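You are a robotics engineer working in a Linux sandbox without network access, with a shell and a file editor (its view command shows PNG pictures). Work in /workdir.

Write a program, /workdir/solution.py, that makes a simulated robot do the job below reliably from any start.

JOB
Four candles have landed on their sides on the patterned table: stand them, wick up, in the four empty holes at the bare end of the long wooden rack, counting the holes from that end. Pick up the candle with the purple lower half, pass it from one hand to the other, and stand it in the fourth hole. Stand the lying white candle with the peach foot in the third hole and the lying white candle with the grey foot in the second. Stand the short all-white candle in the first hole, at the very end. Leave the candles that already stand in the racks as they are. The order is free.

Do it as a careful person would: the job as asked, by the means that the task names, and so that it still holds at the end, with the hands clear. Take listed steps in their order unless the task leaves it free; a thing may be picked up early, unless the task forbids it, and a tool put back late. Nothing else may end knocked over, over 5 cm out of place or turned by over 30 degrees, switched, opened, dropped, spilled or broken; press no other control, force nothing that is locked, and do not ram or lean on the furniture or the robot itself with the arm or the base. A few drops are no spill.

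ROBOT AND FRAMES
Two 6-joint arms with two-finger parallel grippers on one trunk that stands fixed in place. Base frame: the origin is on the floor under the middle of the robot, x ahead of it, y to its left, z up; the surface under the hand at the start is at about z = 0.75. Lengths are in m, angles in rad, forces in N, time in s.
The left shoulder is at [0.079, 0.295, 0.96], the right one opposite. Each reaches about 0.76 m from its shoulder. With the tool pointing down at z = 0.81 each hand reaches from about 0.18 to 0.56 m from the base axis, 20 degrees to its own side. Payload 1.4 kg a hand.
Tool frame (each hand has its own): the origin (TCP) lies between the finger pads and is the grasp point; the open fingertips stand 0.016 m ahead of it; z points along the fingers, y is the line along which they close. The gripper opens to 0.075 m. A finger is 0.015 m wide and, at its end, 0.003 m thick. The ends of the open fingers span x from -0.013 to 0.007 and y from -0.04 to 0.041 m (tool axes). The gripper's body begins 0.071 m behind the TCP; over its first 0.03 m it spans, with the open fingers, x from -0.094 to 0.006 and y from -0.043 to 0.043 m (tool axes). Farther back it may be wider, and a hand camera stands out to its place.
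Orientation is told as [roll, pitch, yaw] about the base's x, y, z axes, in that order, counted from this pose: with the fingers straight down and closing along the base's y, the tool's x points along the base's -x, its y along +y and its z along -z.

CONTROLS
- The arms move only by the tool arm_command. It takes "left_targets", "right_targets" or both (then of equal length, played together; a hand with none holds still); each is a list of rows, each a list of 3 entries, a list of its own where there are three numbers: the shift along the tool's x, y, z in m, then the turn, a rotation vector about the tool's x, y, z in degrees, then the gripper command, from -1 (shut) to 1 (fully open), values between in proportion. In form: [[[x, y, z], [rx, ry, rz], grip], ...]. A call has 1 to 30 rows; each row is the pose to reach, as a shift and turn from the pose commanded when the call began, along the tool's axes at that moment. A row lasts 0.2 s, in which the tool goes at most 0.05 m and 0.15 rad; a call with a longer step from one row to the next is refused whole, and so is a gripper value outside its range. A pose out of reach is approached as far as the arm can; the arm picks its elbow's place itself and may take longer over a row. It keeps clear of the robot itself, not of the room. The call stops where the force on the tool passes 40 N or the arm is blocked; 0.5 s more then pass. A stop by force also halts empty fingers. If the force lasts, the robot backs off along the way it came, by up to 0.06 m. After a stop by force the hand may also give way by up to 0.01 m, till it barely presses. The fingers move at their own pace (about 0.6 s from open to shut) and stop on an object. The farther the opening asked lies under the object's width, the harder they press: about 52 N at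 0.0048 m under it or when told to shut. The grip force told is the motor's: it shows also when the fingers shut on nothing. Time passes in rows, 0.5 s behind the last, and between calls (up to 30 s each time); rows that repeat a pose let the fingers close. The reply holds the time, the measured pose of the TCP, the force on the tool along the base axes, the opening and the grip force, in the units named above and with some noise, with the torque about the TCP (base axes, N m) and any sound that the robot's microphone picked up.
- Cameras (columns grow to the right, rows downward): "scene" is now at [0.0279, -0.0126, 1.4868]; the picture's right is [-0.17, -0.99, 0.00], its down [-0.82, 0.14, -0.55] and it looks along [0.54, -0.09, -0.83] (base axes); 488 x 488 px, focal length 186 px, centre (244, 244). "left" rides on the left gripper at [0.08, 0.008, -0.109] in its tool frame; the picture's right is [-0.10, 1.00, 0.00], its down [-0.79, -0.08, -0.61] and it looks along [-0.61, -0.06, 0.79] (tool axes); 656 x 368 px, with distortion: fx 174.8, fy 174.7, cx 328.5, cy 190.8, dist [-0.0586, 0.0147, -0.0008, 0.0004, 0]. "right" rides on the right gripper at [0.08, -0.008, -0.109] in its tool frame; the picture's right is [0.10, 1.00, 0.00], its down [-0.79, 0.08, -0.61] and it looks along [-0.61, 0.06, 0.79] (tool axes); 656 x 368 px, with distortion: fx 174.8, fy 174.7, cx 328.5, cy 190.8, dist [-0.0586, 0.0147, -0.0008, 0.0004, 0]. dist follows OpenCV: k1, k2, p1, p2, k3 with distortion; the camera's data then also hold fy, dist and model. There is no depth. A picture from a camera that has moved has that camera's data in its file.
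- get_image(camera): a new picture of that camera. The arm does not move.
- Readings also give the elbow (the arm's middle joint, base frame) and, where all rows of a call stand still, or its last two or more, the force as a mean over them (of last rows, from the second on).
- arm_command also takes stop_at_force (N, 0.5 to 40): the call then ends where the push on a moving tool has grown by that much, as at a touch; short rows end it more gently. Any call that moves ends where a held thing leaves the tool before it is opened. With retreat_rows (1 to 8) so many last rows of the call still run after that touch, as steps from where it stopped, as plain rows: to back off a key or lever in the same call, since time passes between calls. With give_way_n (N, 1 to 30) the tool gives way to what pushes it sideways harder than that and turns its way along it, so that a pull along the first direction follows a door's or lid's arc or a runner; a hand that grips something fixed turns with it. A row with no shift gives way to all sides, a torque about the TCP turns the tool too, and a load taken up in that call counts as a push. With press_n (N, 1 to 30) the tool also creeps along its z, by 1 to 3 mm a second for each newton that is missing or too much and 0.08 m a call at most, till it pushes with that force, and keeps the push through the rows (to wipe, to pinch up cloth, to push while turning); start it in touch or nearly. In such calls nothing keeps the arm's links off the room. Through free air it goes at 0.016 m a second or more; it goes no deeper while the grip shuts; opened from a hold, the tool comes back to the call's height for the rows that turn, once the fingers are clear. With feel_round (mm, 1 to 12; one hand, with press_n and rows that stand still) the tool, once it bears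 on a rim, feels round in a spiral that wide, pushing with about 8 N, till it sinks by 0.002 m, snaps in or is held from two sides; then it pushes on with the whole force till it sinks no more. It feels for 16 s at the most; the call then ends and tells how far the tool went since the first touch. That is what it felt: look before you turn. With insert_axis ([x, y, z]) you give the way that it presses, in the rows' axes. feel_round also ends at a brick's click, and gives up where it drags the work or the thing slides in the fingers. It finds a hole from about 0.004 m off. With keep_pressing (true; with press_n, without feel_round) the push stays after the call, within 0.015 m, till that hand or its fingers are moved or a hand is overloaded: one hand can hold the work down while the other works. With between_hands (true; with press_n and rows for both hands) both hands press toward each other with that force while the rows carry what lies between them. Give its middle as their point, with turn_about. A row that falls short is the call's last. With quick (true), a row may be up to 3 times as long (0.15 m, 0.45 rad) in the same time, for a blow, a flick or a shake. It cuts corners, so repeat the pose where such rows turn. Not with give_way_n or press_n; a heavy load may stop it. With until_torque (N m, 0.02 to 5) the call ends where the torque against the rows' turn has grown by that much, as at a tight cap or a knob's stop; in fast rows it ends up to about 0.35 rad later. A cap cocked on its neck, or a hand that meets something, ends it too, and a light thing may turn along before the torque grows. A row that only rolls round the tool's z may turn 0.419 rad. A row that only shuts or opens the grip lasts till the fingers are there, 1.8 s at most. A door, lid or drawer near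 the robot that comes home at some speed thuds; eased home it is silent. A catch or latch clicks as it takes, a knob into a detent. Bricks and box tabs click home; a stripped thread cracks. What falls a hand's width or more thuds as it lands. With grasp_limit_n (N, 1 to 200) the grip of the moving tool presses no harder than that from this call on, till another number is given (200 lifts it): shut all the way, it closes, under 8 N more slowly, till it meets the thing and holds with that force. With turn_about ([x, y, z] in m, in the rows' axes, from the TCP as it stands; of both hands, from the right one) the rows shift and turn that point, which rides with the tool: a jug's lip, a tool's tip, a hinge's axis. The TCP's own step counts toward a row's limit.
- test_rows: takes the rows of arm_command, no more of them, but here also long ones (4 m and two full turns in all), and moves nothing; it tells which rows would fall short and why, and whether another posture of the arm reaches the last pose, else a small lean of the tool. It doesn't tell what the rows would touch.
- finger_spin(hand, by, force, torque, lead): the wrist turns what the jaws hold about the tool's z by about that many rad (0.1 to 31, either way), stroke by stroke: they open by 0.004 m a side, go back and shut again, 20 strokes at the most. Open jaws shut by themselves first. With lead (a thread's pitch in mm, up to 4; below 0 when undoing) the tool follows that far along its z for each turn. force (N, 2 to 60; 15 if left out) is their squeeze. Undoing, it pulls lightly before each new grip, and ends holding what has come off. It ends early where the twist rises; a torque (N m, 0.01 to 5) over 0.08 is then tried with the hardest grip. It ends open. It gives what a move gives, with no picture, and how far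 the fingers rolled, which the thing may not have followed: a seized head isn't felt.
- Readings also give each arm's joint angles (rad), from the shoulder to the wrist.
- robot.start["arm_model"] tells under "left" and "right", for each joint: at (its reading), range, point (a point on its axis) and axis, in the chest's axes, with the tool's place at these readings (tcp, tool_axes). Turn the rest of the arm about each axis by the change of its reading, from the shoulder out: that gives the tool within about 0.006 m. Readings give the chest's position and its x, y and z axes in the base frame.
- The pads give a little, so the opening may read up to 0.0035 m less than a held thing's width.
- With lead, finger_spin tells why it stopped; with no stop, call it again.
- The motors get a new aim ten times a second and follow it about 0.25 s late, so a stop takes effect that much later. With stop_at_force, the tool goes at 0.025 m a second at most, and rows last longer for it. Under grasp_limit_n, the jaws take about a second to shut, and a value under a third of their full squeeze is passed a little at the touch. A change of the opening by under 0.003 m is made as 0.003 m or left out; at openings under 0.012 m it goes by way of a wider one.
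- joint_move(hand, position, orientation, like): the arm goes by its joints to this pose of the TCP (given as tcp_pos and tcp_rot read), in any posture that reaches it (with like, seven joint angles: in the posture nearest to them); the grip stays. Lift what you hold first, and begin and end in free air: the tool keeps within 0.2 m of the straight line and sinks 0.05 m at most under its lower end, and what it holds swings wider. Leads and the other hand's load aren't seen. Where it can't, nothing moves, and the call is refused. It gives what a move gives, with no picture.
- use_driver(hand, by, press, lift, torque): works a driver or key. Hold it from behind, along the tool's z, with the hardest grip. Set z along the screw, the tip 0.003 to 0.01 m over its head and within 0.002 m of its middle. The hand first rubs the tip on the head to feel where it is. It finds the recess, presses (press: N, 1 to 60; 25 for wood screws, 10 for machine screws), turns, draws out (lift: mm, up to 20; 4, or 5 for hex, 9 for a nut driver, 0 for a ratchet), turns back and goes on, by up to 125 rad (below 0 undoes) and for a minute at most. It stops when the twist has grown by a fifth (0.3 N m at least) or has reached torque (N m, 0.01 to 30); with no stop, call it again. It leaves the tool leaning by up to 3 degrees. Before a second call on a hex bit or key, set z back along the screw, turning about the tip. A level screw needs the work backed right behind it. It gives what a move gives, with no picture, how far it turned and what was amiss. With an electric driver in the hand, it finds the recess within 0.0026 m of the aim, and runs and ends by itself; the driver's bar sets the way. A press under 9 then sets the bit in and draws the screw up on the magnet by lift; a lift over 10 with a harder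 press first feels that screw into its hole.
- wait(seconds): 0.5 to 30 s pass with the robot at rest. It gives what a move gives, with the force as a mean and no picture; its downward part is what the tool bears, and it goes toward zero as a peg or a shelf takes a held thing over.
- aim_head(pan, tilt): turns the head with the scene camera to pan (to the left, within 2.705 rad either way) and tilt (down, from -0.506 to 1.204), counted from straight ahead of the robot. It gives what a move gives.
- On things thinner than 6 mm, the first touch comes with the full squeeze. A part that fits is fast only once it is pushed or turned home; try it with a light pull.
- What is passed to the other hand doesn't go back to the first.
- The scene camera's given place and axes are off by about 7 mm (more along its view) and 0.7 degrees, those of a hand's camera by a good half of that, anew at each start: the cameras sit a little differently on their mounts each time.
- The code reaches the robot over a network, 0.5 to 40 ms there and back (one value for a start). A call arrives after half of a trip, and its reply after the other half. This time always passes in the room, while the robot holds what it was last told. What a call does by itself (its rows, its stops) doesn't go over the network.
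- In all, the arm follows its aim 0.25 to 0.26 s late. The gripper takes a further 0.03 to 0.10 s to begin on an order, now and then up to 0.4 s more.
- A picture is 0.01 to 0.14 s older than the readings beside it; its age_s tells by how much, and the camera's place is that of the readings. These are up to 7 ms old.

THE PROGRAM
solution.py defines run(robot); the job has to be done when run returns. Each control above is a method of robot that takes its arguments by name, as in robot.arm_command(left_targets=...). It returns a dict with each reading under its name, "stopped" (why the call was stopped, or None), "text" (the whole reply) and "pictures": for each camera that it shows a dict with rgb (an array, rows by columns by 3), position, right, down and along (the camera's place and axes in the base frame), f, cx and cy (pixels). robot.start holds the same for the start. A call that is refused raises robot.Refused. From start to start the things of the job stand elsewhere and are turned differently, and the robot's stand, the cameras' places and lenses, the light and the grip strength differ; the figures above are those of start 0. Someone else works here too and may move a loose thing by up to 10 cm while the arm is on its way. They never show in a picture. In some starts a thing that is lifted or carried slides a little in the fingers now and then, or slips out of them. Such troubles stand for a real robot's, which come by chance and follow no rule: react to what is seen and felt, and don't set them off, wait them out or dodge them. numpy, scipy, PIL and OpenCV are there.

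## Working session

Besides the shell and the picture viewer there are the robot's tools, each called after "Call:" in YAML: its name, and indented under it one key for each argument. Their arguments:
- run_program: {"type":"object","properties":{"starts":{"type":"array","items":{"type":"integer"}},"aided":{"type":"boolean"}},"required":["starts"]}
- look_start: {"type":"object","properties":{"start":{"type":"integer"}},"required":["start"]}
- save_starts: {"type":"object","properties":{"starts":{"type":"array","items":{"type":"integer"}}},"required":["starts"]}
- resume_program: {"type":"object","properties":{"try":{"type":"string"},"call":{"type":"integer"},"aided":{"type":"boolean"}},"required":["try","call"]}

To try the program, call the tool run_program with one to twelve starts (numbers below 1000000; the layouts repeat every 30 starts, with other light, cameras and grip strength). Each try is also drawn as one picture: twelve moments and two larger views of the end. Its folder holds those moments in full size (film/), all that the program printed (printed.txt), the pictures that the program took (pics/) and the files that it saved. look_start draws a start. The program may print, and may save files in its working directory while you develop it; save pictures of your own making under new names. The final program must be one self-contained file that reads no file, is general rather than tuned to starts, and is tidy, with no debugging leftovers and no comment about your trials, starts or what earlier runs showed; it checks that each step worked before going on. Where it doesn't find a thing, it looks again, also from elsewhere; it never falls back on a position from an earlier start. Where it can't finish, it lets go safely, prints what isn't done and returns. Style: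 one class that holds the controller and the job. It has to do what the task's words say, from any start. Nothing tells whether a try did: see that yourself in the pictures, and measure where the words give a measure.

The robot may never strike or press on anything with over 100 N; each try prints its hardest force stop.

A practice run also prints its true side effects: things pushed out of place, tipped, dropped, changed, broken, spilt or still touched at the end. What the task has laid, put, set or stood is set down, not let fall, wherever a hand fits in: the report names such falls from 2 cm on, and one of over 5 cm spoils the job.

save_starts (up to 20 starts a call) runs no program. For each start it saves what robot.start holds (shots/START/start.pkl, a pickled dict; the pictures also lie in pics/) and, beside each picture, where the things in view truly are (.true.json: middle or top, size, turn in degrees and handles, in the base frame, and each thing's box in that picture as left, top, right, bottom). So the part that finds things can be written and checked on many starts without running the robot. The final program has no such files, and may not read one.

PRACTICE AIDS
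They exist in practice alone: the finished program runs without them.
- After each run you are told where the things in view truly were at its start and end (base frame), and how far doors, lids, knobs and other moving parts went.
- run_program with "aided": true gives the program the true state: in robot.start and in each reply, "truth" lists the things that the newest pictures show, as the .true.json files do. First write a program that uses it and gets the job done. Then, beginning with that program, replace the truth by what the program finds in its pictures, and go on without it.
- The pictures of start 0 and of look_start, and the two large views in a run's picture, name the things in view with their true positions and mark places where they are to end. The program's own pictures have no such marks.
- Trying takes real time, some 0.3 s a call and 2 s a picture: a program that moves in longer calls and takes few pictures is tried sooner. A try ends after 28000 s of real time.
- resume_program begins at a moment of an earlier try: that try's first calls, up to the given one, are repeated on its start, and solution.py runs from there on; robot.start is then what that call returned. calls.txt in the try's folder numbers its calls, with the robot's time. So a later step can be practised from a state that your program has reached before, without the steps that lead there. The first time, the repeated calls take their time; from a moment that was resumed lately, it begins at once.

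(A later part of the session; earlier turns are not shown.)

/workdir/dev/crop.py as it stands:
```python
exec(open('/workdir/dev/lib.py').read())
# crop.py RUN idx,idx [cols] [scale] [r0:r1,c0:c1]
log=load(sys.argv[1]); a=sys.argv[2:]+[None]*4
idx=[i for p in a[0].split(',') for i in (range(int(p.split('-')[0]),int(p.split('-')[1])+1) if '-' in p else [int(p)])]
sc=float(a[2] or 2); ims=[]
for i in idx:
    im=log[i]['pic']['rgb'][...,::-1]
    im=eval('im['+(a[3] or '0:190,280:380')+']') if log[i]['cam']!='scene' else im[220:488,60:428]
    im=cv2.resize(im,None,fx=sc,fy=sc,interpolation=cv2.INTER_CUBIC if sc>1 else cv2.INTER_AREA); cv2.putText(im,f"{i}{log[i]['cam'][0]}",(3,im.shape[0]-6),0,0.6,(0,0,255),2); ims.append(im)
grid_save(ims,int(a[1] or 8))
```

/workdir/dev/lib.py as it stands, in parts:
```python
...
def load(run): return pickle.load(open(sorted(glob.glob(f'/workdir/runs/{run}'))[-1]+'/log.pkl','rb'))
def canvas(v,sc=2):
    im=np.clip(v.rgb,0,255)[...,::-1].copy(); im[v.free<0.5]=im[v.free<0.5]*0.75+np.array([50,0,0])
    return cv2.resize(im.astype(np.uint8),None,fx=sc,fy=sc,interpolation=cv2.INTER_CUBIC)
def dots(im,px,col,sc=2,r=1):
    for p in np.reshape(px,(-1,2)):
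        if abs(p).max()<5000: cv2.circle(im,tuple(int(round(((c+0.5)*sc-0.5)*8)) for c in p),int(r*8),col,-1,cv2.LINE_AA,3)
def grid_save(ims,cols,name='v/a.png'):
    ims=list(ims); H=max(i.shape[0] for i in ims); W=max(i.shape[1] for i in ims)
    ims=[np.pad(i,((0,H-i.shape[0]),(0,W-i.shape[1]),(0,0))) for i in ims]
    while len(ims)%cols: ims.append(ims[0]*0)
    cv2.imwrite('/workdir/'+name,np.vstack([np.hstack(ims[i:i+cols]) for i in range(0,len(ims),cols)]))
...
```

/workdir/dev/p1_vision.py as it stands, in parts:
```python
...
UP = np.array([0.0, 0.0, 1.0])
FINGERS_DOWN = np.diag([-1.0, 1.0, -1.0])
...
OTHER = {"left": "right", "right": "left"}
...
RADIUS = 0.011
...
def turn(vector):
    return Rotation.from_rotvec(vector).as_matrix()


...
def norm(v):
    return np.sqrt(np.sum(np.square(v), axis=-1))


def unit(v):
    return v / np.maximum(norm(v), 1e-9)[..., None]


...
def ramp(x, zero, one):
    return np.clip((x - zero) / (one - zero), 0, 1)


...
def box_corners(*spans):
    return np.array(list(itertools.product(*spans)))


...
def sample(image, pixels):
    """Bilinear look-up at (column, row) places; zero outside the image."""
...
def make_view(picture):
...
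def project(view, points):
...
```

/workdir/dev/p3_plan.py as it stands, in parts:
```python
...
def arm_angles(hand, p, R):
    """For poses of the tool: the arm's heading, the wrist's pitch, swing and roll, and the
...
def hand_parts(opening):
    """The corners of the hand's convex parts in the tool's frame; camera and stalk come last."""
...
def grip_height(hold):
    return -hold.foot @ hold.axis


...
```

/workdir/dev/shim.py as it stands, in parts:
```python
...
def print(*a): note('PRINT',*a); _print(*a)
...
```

View /workdir/v/a.png

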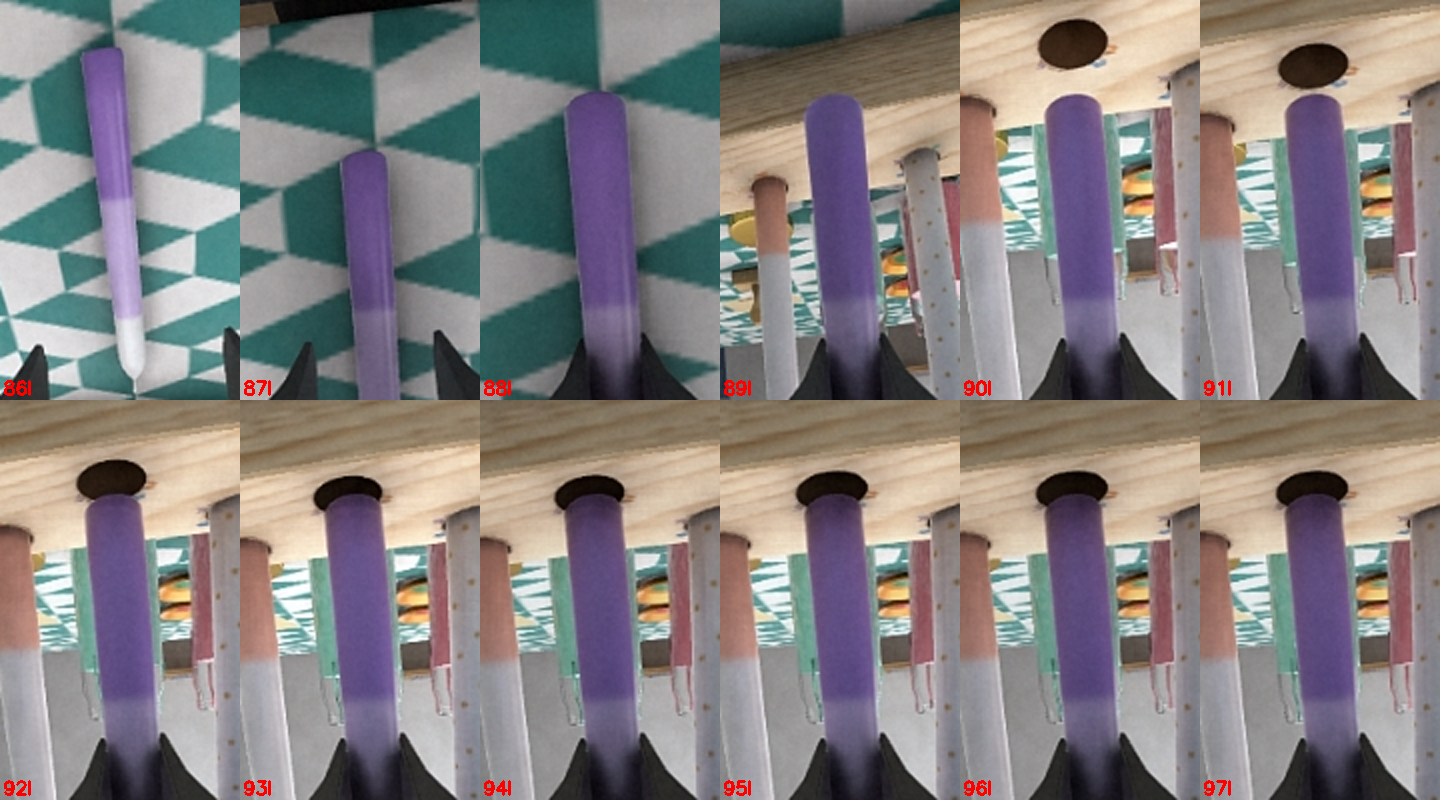

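```bash
cd /workdir; cut -c1-210 runs/011_start7/notes.txt | grep -v ' travel \| search ' | awk 'NR>=120 && NR<=175'
```

```text
c180 p72 rack [0.500 -0.063 0.797] [-0.017 1.000 0.000] 1.494 [3, 5] [-0.001 -0.000 0.001]
c180 p72 plan purple right pass_over (0.620 0.008 0.033 -15.000)
c182 p73 look right 0.973 [-1.8 16.9 -2.2] [-0.327 -0.134 -0.874]
c182 p73 plan purple right pass_over (0.640 0.009 0.033 -15.000)
c184 p74 look right 0.964 [-2.4 15.5 -1.8] [-0.100 0.242 -0.973]
c184 p74 locate [-2.7 -0.0 0.0] 0.378 0.295
c188 p75 look right 0.959 [-2.0 16.3 -1.2] [-0.3 0.0 -1.2]
c188 p75 hold right True [26.2 -0.0 -2.0] (0.000 -0.400 0.427 0.568 [8.6 4.6] [0.165 0.294] 0.128)
c188 p75 grasped [26.2 -0.0 -2.0] [-0.965 0.000 0.261] planned [33.4 0.0 -2.7] lag 0.005 0.021
c191 p76 look right 0.951 [-3.3 15.1 -2.4] [0.3 0.7 -1.1]
c191 p76 hold right True [30.0 -0.2 -3.0] (0.200 -0.400 0.290 0.819 [-4.0 -8.4] [0.601 0.141] 0.049)
c193 p77 look left 0.956 [-0.6 22.4 -8.7] [-3.1 1.0 -0.6]
c193 p77 taker at [-4.6 47.1 33.0]
c195 p78 look left 0.954 [0.6 21.9 -8.2] [-3.1 1.1 -0.8]
c195 p78 taker at [-4.8 20.5 13.4]
c197 p79 look left 0.955 [1.0 21.9 -8.7] [-3.1 0.8 -0.7]
c197 p79 taker at [0.1 0.2 1.8]
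c200 p80 look right 0.945 [-2.9 15.7 -1.6] [0.0 0.6 -1.2]
c200 p80 hold right True [30.2 -0.2 -3.1] (0.000 -0.400 0.400 0.726 [-0.2 -5.4] [0.622 0.143] 0.049)
c201 p81 look left 0.952 [1.0 21.8 -8.9] [-3.1 0.9 -0.7]
c201 p81 passed [83.3 -0.2 33.4] [-0.927 0.001 -0.376] planned [82.7 0.0 35.6] [-0.927 0.000 -0.375]
c205 p82 look left 0.946 [0.9 21.8 -8.9] [-3.1 0.8 -0.6]
c205 p82 hold left True [83.5 -0.4 33.4] (0.200 0.000 0.614 0.543 [-0.2 -5.2] [0.693 0.353] 0.030)
c207 p83 cloth match 0.720
c207 p83 PRINT purple candle: the left camera doesn't recognise the cloth
c208 p83 lay [0.202 -0.000 0.761] -0.000
c210 p84 look left 0.970 [0.7 25.0 -2.0] [-3.6 0.1 1.1]
c216 p85 rack [0.500 -0.063 0.797] [-0.017 1.000 0.000] 1.490 [3, 5] [-0.001 -0.000 0.001]
c216 p85 plan purple left stand (0.270 0.014 0.092 24.000)
c218 p86 look left 0.975 [1.5 27.4 -2.7] [-3.6 0.2 1.3]
c218 p86 plan purple left stand (0.270 0.013 0.092 24.000)
c220 p87 look left 0.972 [0.4 25.0 -1.4] [-3.5 0.0 0.9]
c220 p87 locate [0.685 0.191 0.000] 0.302 0.288
c224 p88 look left 0.967 [2.3 26.2 -1.1] [-3.3 0.1 0.5]
c224 p88 hold left True [81.6 -0.4 44.7] (0.400 -0.200 0.363 0.868 [1.0 -1.6] [0.608 0.475] 0.037)
c224 p88 grasped [81.6 -0.4 44.7] [-0.908 -0.000 -0.418] planned [81.6 0.0 42.9] lag 0.009 0.021
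c227 p89 look left 0.897 [-2.5 24.1 -6.8] [-2.7 1.7 2.7]
c227 p89 hold left True [80.9 -0.6 44.3] (0.200 -0.800 0.716 0.815 [0.8 -5.8] [0.459 0.155] 0.040)
c229 p90 hold left True [80.7 -0.8 44.2] (0.200 -1.200 0.385 0.605 [0.2 -8.6] [0.935 0.729] 0.035)
c229 p90 ins [-2.4 -1.7 22.3] tilt [0.816 -0.169] n 32 lag -1 err [-2.8 -0.0 3.8] truetilt 1
c231 p91 hold left True [80.7 -0.8 44.2] (0.000 -1.000 0.457 0.649 [0.0 -3.0] [0.915 0.803] 0.036)
c231 p91 ins [-0.1 -1.2 13.9] tilt [0.187 0.181] n 34 lag -1 err [-2.7 -0.8 3.4] truetilt 2
c233 p92 hold left True [78.2 -0.6 43.1] (-0.200 -1.000 0.488 0.689 [2.8 -0.8] [0.220 0.937] 0.040)
c233 p92 ins [0.7 -0.0 11.8] tilt [0.022 0.231] n 41 lag -1 err [-2.2 -0.5 6.3] truetilt 2
c235 p93 hold left True [74.4 -0.6 41.3] (0.000 -1.000 0.514 0.695 [4.2 0.2] [0.142 0.347] 0.036)
c235 p93 ins [0.3 1.6 11.8] tilt [0.015 -0.182] n 40 lag -1 err [-2.6 -0.7 10.3] truetilt 2
c237 p94 hold left True [74.5 -0.6 41.4] (0.000 -1.000 0.500 0.676 [-0.2 -4.0] [0.206 0.292] 0.047)
c237 p94 ins [2.6 1.0 10.5] tilt [-0.516 -0.010] n 39 lag 3 err [-2.4 -0.0 11.0] truetilt 3
c239 p95 hold left True [74.0 -0.6 41.1] (0.000 -1.000 0.479 0.669 [0.6 -3.4] [0.175 0.252] 0.045)
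c239 p95 ins [4.8 0.2 11.1] tilt [-1.2 0.4] n 38 lag 6 err [-2.5 -0.1 10.6] truetilt 3
c241 p96 hold left True [73.8 -0.6 41.1] (0.000 -1.000 0.479 0.664 [0.2 -2.0] [0.164 0.167] 0.043)
c241 p96 ins [4.9 0.2 11.3] tilt [-1.3 0.5] n 39 lag 10 err [-2.7 0.1 10.8] truetilt 3
c243 p97 hold left True [71.6 -0.6 40.1] (0.000 -1.000 0.503 0.655 [2.4 -0.6] [0.132 0.183] 0.039)
c243 p97 ins [4.8 0.2 13.7] tilt [-1.3 0.6] n 38 lag 14 err [-2.7 -0.6 13.2] truetilt 3
c245 p98 hold left True [73.6 -0.6 41.0] (0.000 -1.000 0.613 0.611 [-2.2 -6.8] [0.194 0.301] 0.041)
c245 p98 ins [4.9 0.1 11.5] tilt [-1.3 0.7] n 38 lag 18 err [-2.8 -0.6 11.0] truetilt 4
```

View /workdir/runs/011_start7/film.png

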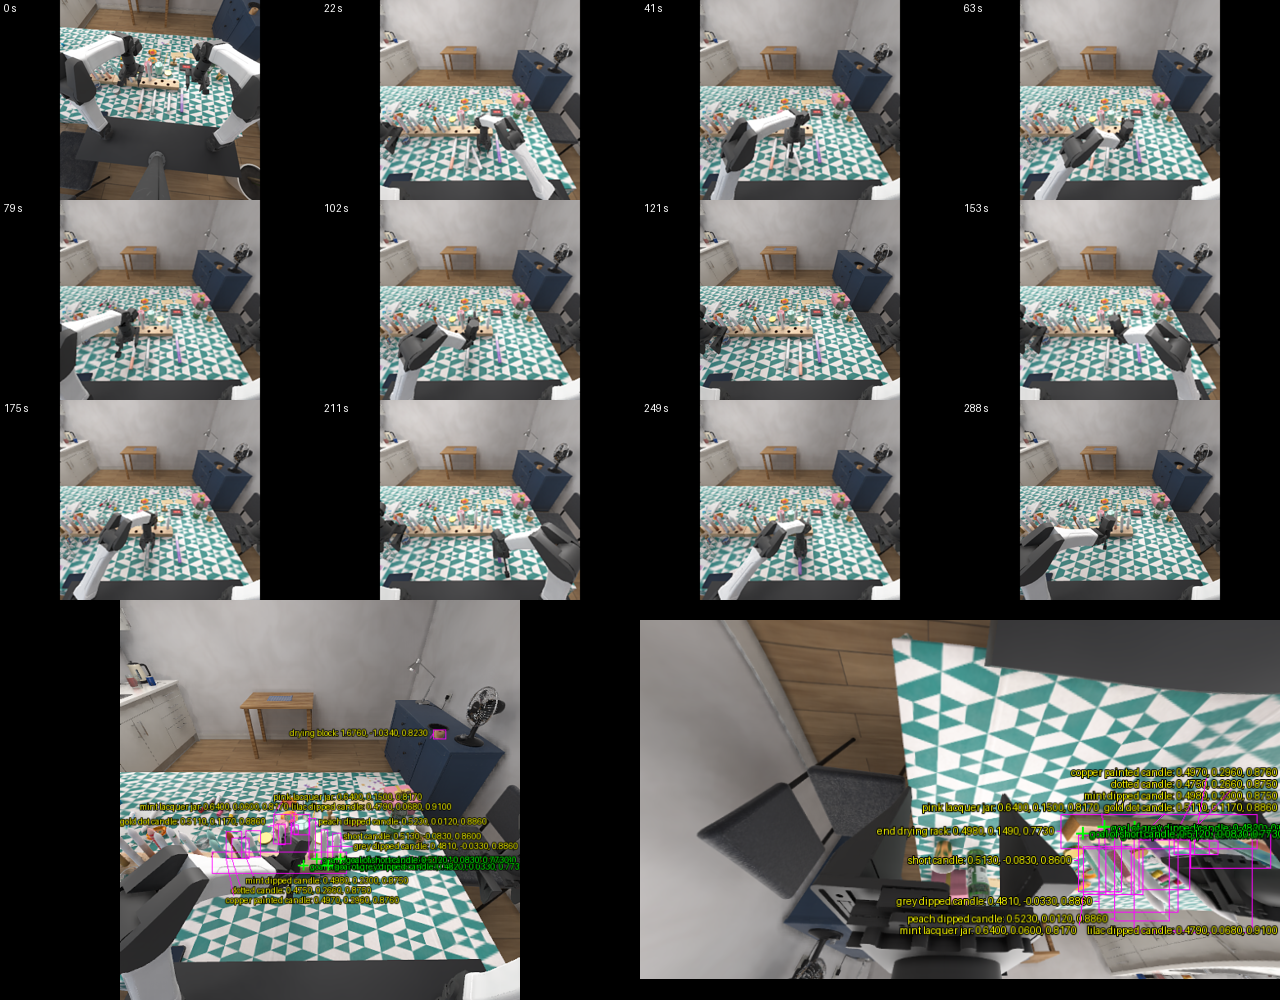

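```bash
cd /workdir; cat > dev/t_w.py <<'E'
exec(open('/workdir/dev/lib.py').read())
def view_of(e):
    v=make_view(e['pic']); a=e['job']['arms'][e['cam']]
    v.p,v.R=a.lens_at,a.lens_axes; return v
def edges(v,hold,top):
    axis,offset=hold.axis,v.p-hold.foot
    toward,distance=unit(offset-offset@axis*axis),norm(offset-offset@axis*axis)
    across=np.cross(axis,toward)
    al=np.arange(0.004,top,0.001)
    line=hold.foot+toward*RADIUS**2/distance+al[:,None]*axis
    out=[]
    st=np.arange(-0.003,0.00301,0.0002)
    for side in(-1,1):
        pts=line[:,None]+side*(RADIUS+st)[:,None]*across
        c=sample(v.rgb,project(v,pts))
        g=norm(c[:,4:]-c[:,:-4]); s=st[2:-2]
        pk=s[np.argmax(g,1)]
        for _ in range(3):
            w=g**2*ramp(np.abs(s-pk[:,None]),0.0014,0.001); pk=w@s/(w.sum(1)+1e-9)
        con=(c[:,3].mean(-1)-c[:,-4].mean(-1))/(c[:,3].mean(-1)+c[:,-4].mean(-1))
        out.append((pk*1000,g.max(1),con))
    return al,out
log=load(sys.argv[1])
import itertools
ims=[]
for ref,idx in [(7,[6,7,8,9,10,12,14]),(22,[21,22,23,24,26,30]),(45,[44,45,46,47,48,50]),(62,[61,62,63,64,65,66]),(89,[88,89,90,91,92,94])]:
    e=log[ref]; hold=e['job']['arms'][e['cam']].hold
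    for i in idx:
        al,o=edges(view_of(log[i]),hold,grip_height(hold)-0.012)
        r=[]
        for part in (al<0.03,(al>=0.03)&(al<0.055),al>=0.055):
            for pk,g,con in o:
                w=np.minimum(g,40)**2*part
                m=np.median(pk[part]) if part.any() else 0
                for _ in range(5): w2=w/(1+((pk-m)/0.3)**2)**2; m=w2@pk/(w2.sum()+1e-9)
                r+=[m,w2@con/(w2.sum()+1e-9)]
        r=np.array(r).reshape(3,2,2)
        print(i,log[i]['tag'][-2:],' | '.join(f'{a[0,0]:5.2f}({a[0,1]:4.1f}) {a[1,0]:5.2f}({a[1,1]:4.1f}) w{a[:,0].sum():5.2f}' for a in r))
    print()
E
python dev/t_w.py 011_start7
```

```text
6 ['grasp', 'look']  0.05( 0.2) -0.12( 0.3) w-0.07 | -0.13( 0.3)  0.06( 0.5) w-0.07 | -0.28( 0.2)  0.20( 0.4) w-0.09
7 ['stand', 'look']  0.07( 0.3)  0.13( 0.3) w 0.20 | -0.08( 0.2) -0.13(-0.2) w-0.22 | -0.21( 0.2)  0.37( 0.1) w 0.17
8 ['handle', 'stand']  0.07( 0.1)  0.07( 0.1) w 0.14 | -0.04( 0.1)  0.35( 0.1) w 0.31 | -0.17( 0.1)  0.36( 0.0) w 0.19
9 ['handle', 'stand']  0.01( 0.1)  0.12( 0.2) w 0.14 | -0.05( 0.1)  0.34( 0.1) w 0.29 | -0.17( 0.1)  0.35( 0.0) w 0.18
10 ['handle', 'stand']  0.04( 0.1)  0.12( 0.2) w 0.16 | -0.07( 0.1)  0.35( 0.1) w 0.28 | -0.18( 0.1)  0.38( 0.1) w 0.21
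12 ['handle', 'stand']  0.12( 0.1)  0.19( 0.2) w 0.31 | -0.08( 0.1)  0.38( 0.1) w 0.30 | -0.19( 0.1)  0.39( 0.1) w 0.19
14 ['handle', 'stand']  0.01( 0.1)  0.21( 0.1) w 0.22 | -0.09( 0.1)  0.39( 0.1) w 0.30 | -0.19( 0.1)  0.41( 0.1) w 0.22

21 ['grasp', 'look']  0.07( 0.1)  0.03( 0.2) w 0.10 | -0.01( 0.2)  0.14( 0.4) w 0.14 | -0.03( 0.4)  0.20( 0.2) w 0.17
22 ['stand', 'look'] -0.01( 0.1) -0.11(-0.1) w-0.12 |  0.07( 0.1) -0.07(-0.2) w-0.00 | -0.07( 0.1) -0.86(-0.0) w-0.92
23 ['handle', 'stand'] -0.60( 0.0)  0.35(-0.2) w-0.25 | -1.41(-0.0) -0.32(-0.1) w-1.74 | -1.38(-0.1) -0.57(-0.1) w-1.95
24 ['handle', 'stand'] -0.27( 0.1)  0.35(-0.1) w 0.08 | -1.32(-0.1) -0.30(-0.1) w-1.62 | -1.35(-0.1) -0.58(-0.1) w-1.93
26 ['handle', 'stand'] -0.31( 0.0)  0.33(-0.2) w 0.02 | -0.27( 0.0) -0.26(-0.1) w-0.53 | -1.36(-0.1) -0.65(-0.1) w-2.01
30 ['handle', 'stand'] -0.30( 0.0)  0.37(-0.2) w 0.08 | -0.28( 0.0) -0.29(-0.1) w-0.58 | -1.39(-0.1) -0.56(-0.1) w-1.95

44 ['grasp', 'look'] -0.03( 0.1) -0.00( 0.4) w-0.03 | -0.03( 0.1) -0.01( 0.4) w-0.03 | -0.09( 0.1)  0.07( 0.4) w-0.01
45 ['stand', 'look'] -0.03( 0.1) -0.48(-0.2) w-0.51 |  0.07( 0.1) -0.33(-0.2) w-0.27 | -0.25( 0.0)  0.23( 0.2) w-0.02
46 ['handle', 'stand']  0.15( 0.0) -0.00(-0.1) w 0.15 |  0.13( 0.0)  1.59( 0.1) w 1.71 | -0.81(-0.1) -0.55(-0.1) w-1.36
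47 ['handle', 'stand']  0.11( 0.0)  2.11(-0.1) w 2.22 |  0.09( 0.0)  2.25(-0.0) w 2.34 | -0.85(-0.1) -0.62(-0.1) w-1.47
48 ['handle', 'stand']  0.11( 0.0)  0.03(-0.1) w 0.15 |  0.03( 0.0)  0.73( 0.1) w 0.76 | -0.87(-0.1) -0.58(-0.1) w-1.45
50 ['handle', 'stand']  0.08( 0.0)  0.20(-0.1) w 0.28 |  0.03( 0.0)  0.68( 0.0) w 0.72 | -0.87(-0.1) -0.62(-0.1) w-1.49

61 ['look_down_on', 'look'] -2.26(-0.1) -1.51(-0.1) w-3.76 | -2.16(-0.1) -1.24(-0.2) w-3.40 | -1.90(-0.1) -1.89(-0.1) w-3.78
62 ['grasp', 'look']  2.24( 0.0) -0.90( 0.1) w 1.34 | -1.18( 0.1) -1.78(-0.2) w-2.96 | -1.22( 0.1) -1.61(-0.1) w-2.82
63 ['grasp', 'look']  2.37(-0.1) -0.94( 0.2) w 1.43 | -0.59( 0.2) -0.71( 0.3) w-1.31 | -0.42( 0.3) -0.29( 0.4) w-0.71
64 ['stand', 'look'] -1.34(-0.2) -1.33(-0.3) w-2.67 | -0.98(-0.2) -0.75(-0.3) w-1.73 | -0.30( 0.3)  0.10( 0.0) w-0.20
65 ['handle', 'stand'] -1.55(-0.2) -1.44(-0.2) w-2.99 | -1.03(-0.2)  0.55(-0.3) w-0.48 | -0.25( 0.1) -1.04(-0.1) w-1.29
66 ['handle', 'stand'] -1.58(-0.2) -1.44(-0.2) w-3.02 | -0.45( 0.2) -0.41( 0.0) w-0.86 | -1.54(-0.0) -0.95(-0.1) w-2.49

88 ['grasp', 'look'] -0.05(-0.1) -0.15( 0.3) w-0.21 |  0.26( 0.3) -0.08( 0.3) w 0.19 |  0.20( 0.2) -0.05( 0.3) w 0.15
89 ['stand', 'look'] -1.10(-0.3) -0.39(-0.3) w-1.48 |  1.31(-0.2) -0.11(-0.3) w 1.19 |  1.92(-0.0)  0.22(-0.4) w 2.14
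90 ['handle', 'stand'] -1.28(-0.1) -0.68(-0.2) w-1.97 | -0.95(-0.1) -0.67(-0.1) w-1.62 | -1.21(-0.2) -0.74(-0.2) w-1.95
91 ['handle', 'stand'] -1.39(-0.2) -0.60(-0.2) w-2.00 | -0.96(-0.1) -0.66(-0.1) w-1.62 | -1.16(-0.2) -0.70(-0.2) w-1.85
92 ['handle', 'stand'] -1.34(-0.2) -0.59(-0.2) w-1.93 |  2.36(-0.1) -0.69(-0.1) w 1.66 | -1.09(-0.2) -0.73(-0.2) w-1.82
94 ['handle', 'stand'] -1.35(-0.3) -0.60(-0.3) w-1.94 |  2.01(-0.0) -0.70(-0.2) w 1.31 | -1.10(-0.2) -0.80(-0.2) w-1.89
```

```bash
cd /workdir; python dev/crop.py 011_start7 6,8,21,22,24,44,47,64,67,88,91 11 1.6 0:368,285:375; grep -n 'grasped\|seated' runs/011_start7/notes.txt | cut -c1-150
```

```text
31:c23 p6 grasped [79.3 0.0 28.7] [-0.963 -0.000 -0.271] planned [79.6 0.0 27.5] lag 0.008 0.021
48:c47 p17 seated [1.7 -0.4 -23.9] 0.003
64:c60 p21 grasped [82.0 -0.2 28.4] [-0.967 -0.000 -0.255] planned [79.6 0.0 27.5] lag 0.007 0.021
106:c114 p44 grasped [84.9 -0.2 42.6] [-0.917 0.000 -0.400] planned [81.6 0.0 42.9] lag 0.007 0.021
128:c146 p59 seated [0.4 0.8 -24.2] 0.005
145:c158 p63 grasped [81.2 -0.2 44.3] [-0.910 -0.000 -0.415] planned [81.6 0.0 42.9] lag 0.009 0.021
159:c176 p71 seated [1.7 -0.4 -24.2] 0.005
173:c188 p75 grasped [26.2 -0.0 -2.0] [-0.965 0.000 0.261] planned [33.4 0.0 -2.7] lag 0.005 0.021
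210:c224 p88 grasped [81.6 -0.4 44.7] [-0.908 -0.000 -0.418] planned [81.6 0.0 42.9] lag 0.009 0.021
```

View /workdir/v/a.png

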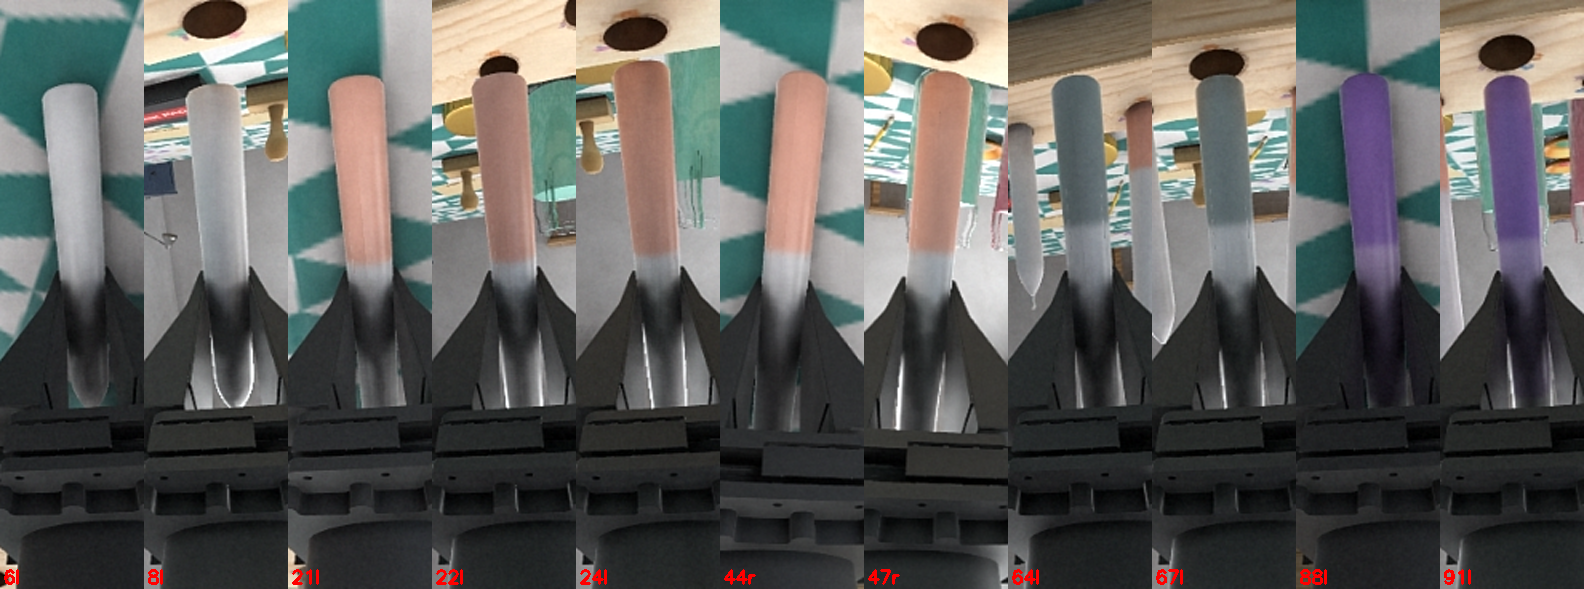

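```bash
cd /workdir; cat > dev/t_o.py <<'E'
exec(open('/workdir/dev/lib.py').read())
log=load(sys.argv[1]); ims=[]
def pose(e,h):
    a=e['job']['arms'][h]; R=Rotation.from_euler('xyz',e['r'][h+'_tcp_rot']).as_matrix()@FINGERS_DOWN
    return np.array(e['r'][h+'_tcp_pos'])+a.shift,R@a.twist
for i in map(int,sys.argv[2].split(',')):
    e=log[i]; v=make_view(e['pic']); h=e['cam']; a=e['job']['arms'][h]; p,R=pose(e,h); v.p,v.R=p+R@a.lens_at,R@a.lens_axes
    v.rgb=255*(v.rgb/255)**0.6; im=canvas(v,2); p,R=pose(e,OTHER[h])
    for part in hand_parts(e['r'][OTHER[h]+'_grip_width']):
        hull=cv2.convexHull(np.round(project(v,p+part@R.T)*2).astype(np.int32)); cv2.polylines(im,[hull],True,(0,0,255),1)
    ims.append(im)
grid_save(ims,1)
E
python dev/t_o.py 011_start7 77,80; ls runs/00[3-7]*/pics | head -80 | tr '\n' ' '
```

```text
runs/003_start4/pics: 000_left.json 000_left.png 000_right.json 000_right.png 000_scene.json 000_scene.png 005_scene.json 005_scene.png 007_right.json 007_right.png 009_right.json 009_right.png 012_right.json 012_right.png 014_right.json 014_right.png 017_right.json 017_right.png 020_right.json 020_right.png 022_right.json 022_right.png 024_right.json 024_right.png 027_left.json 027_left.png 028_scene.json 028_scene.png 030_right.json 030_right.png 032_left.json 032_left.png 033_scene.json 033_scene.png 035_left.json 035_left.png  runs/004_start4/pics: 000_left.json 000_left.png 000_right.json 000_right.png 000_scene.json 000_scene.png 005_scene.json 005_scene.png 007_right.json 007_right.png 009_right.json 009_right.png 012_right.json 012_right.png 014_right.json 014_right.png 016_right.json 016_right.png 018_right.json 018_right.png 020_right.json 020_right.png 022_right.json 022_right.png 024_right.json 024_right.png 027_right.json 027_right.png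 029_right.json 029_right.png 032_right.json 032_right.png 034_right.json 034_right.png 036_right.json 036_right.png 039_right.json 039_right.png 041_right.json 041_right.png 044_left.json 
```

View /workdir/v/a.png

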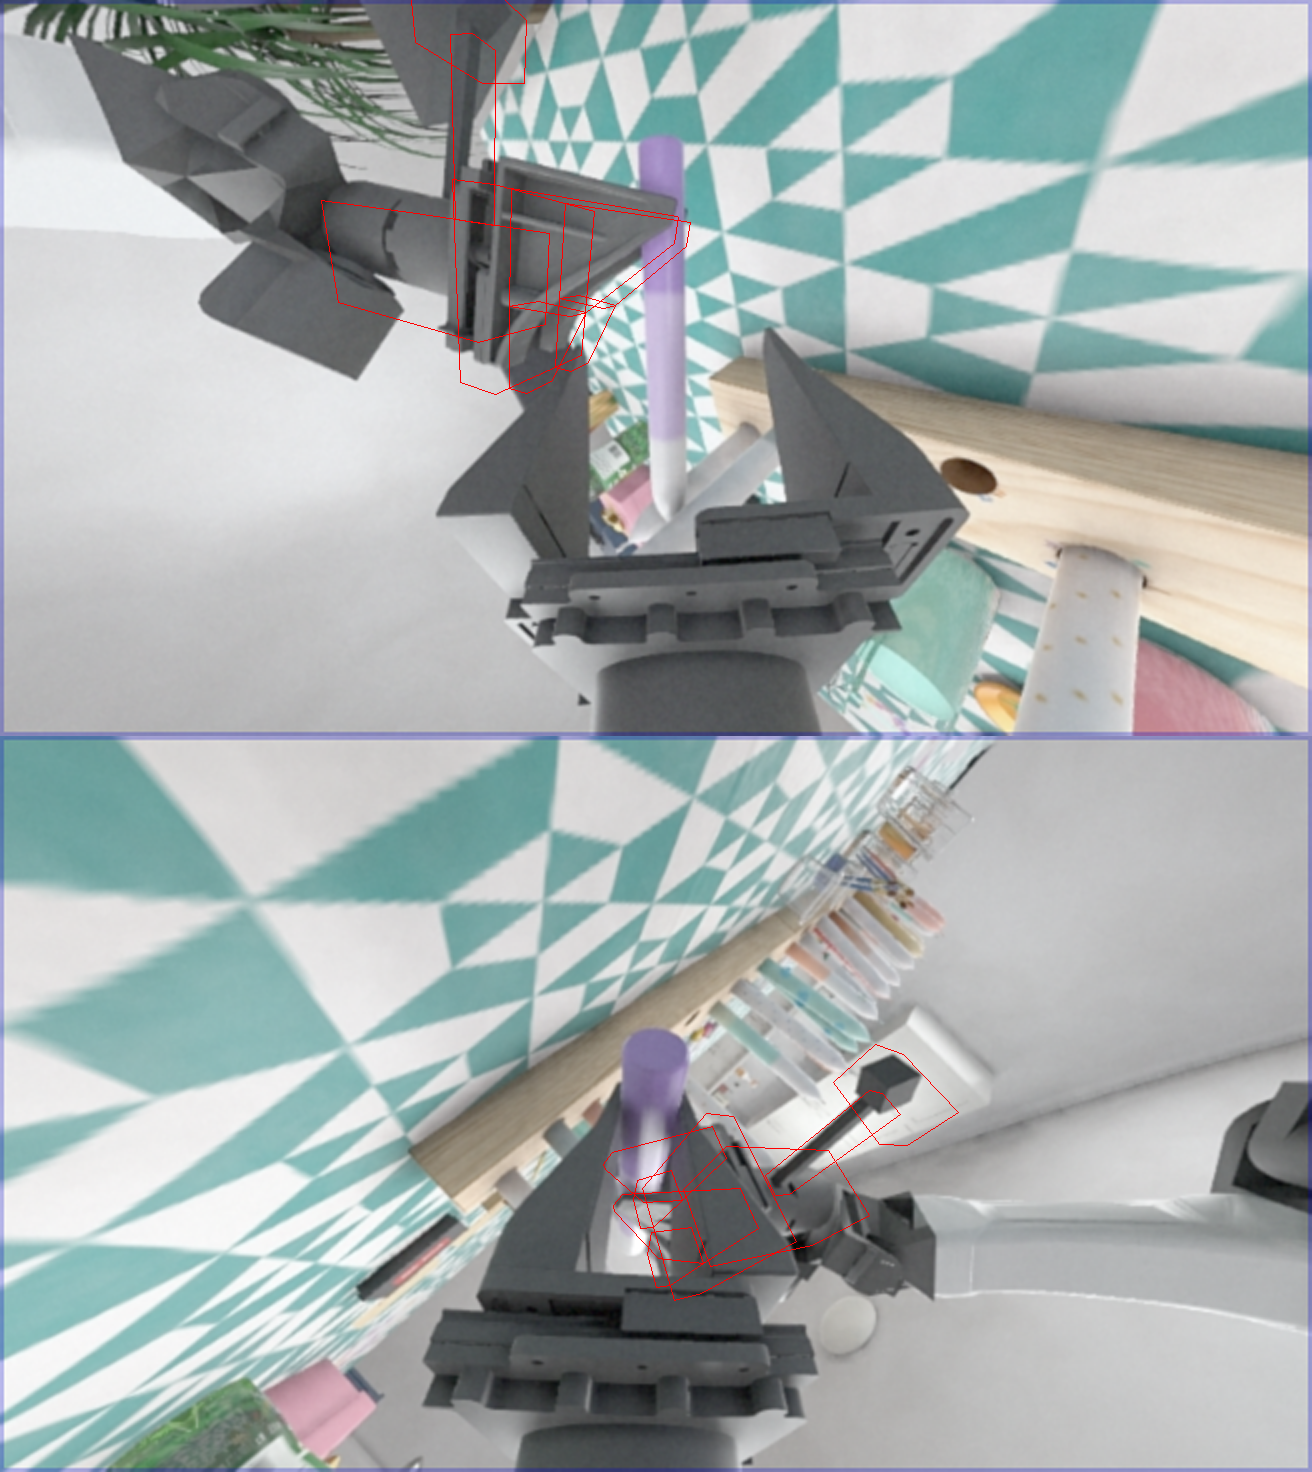

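```bash
cd /workdir; cat > dev/t_o.py <<'E'
exec(open('/workdir/dev/lib.py').read())
log=load(sys.argv[1]); ims=[]
def pose(e,h):
    a=e['job']['arms'][h]; R=Rotation.from_euler('xyz',e['r'][h+'_tcp_rot']).as_matrix()@FINGERS_DOWN
    return np.array(e['r'][h+'_tcp_pos'])+a.shift,R@a.twist
for i in map(int,sys.argv[2].split(',')):
    e=log[i]; v=make_view(e['pic']); h=e['cam']; a=e['job']['arms'][h]; p,R=pose(e,h); v.p,v.R=p+R@a.lens_at,R@a.lens_axes
    v.rgb=255*(v.rgb/255)**0.6; im=canvas(v,2); p,R=pose(e,OTHER[h])
    ang=arm_angles(OTHER[h],p,R)[0]; W=turn(ang[0]*UP)@turn([0,ang[1],0]); w=p-R@[0.044,0,0.1663]
    box=box_corners((0.035,0.08),(-0.03,0.03),(-0.03,0.085)); px=project(v,w+box@W.T)
    for m,n in itertools.combinations(range(8),2):
        if (box[m]!=box[n]).sum()==1: cv2.line(im,tuple((px[m]*2).astype(int)),tuple((px[n]*2).astype(int)),(0,0,255),1)
    dots(im,project(v,w[None]),(0,255,0),r=3)
    c=np.clip((px.mean(0)*2).astype(int),200,[1112,536]); ims.append(im[c[1]-200:c[1]+200,c[0]-200:c[0]+200])
grid_save(ims,4)
E
python dev/t_o.py 011_start7 77,79,80,82
```

```text
(no output)
```

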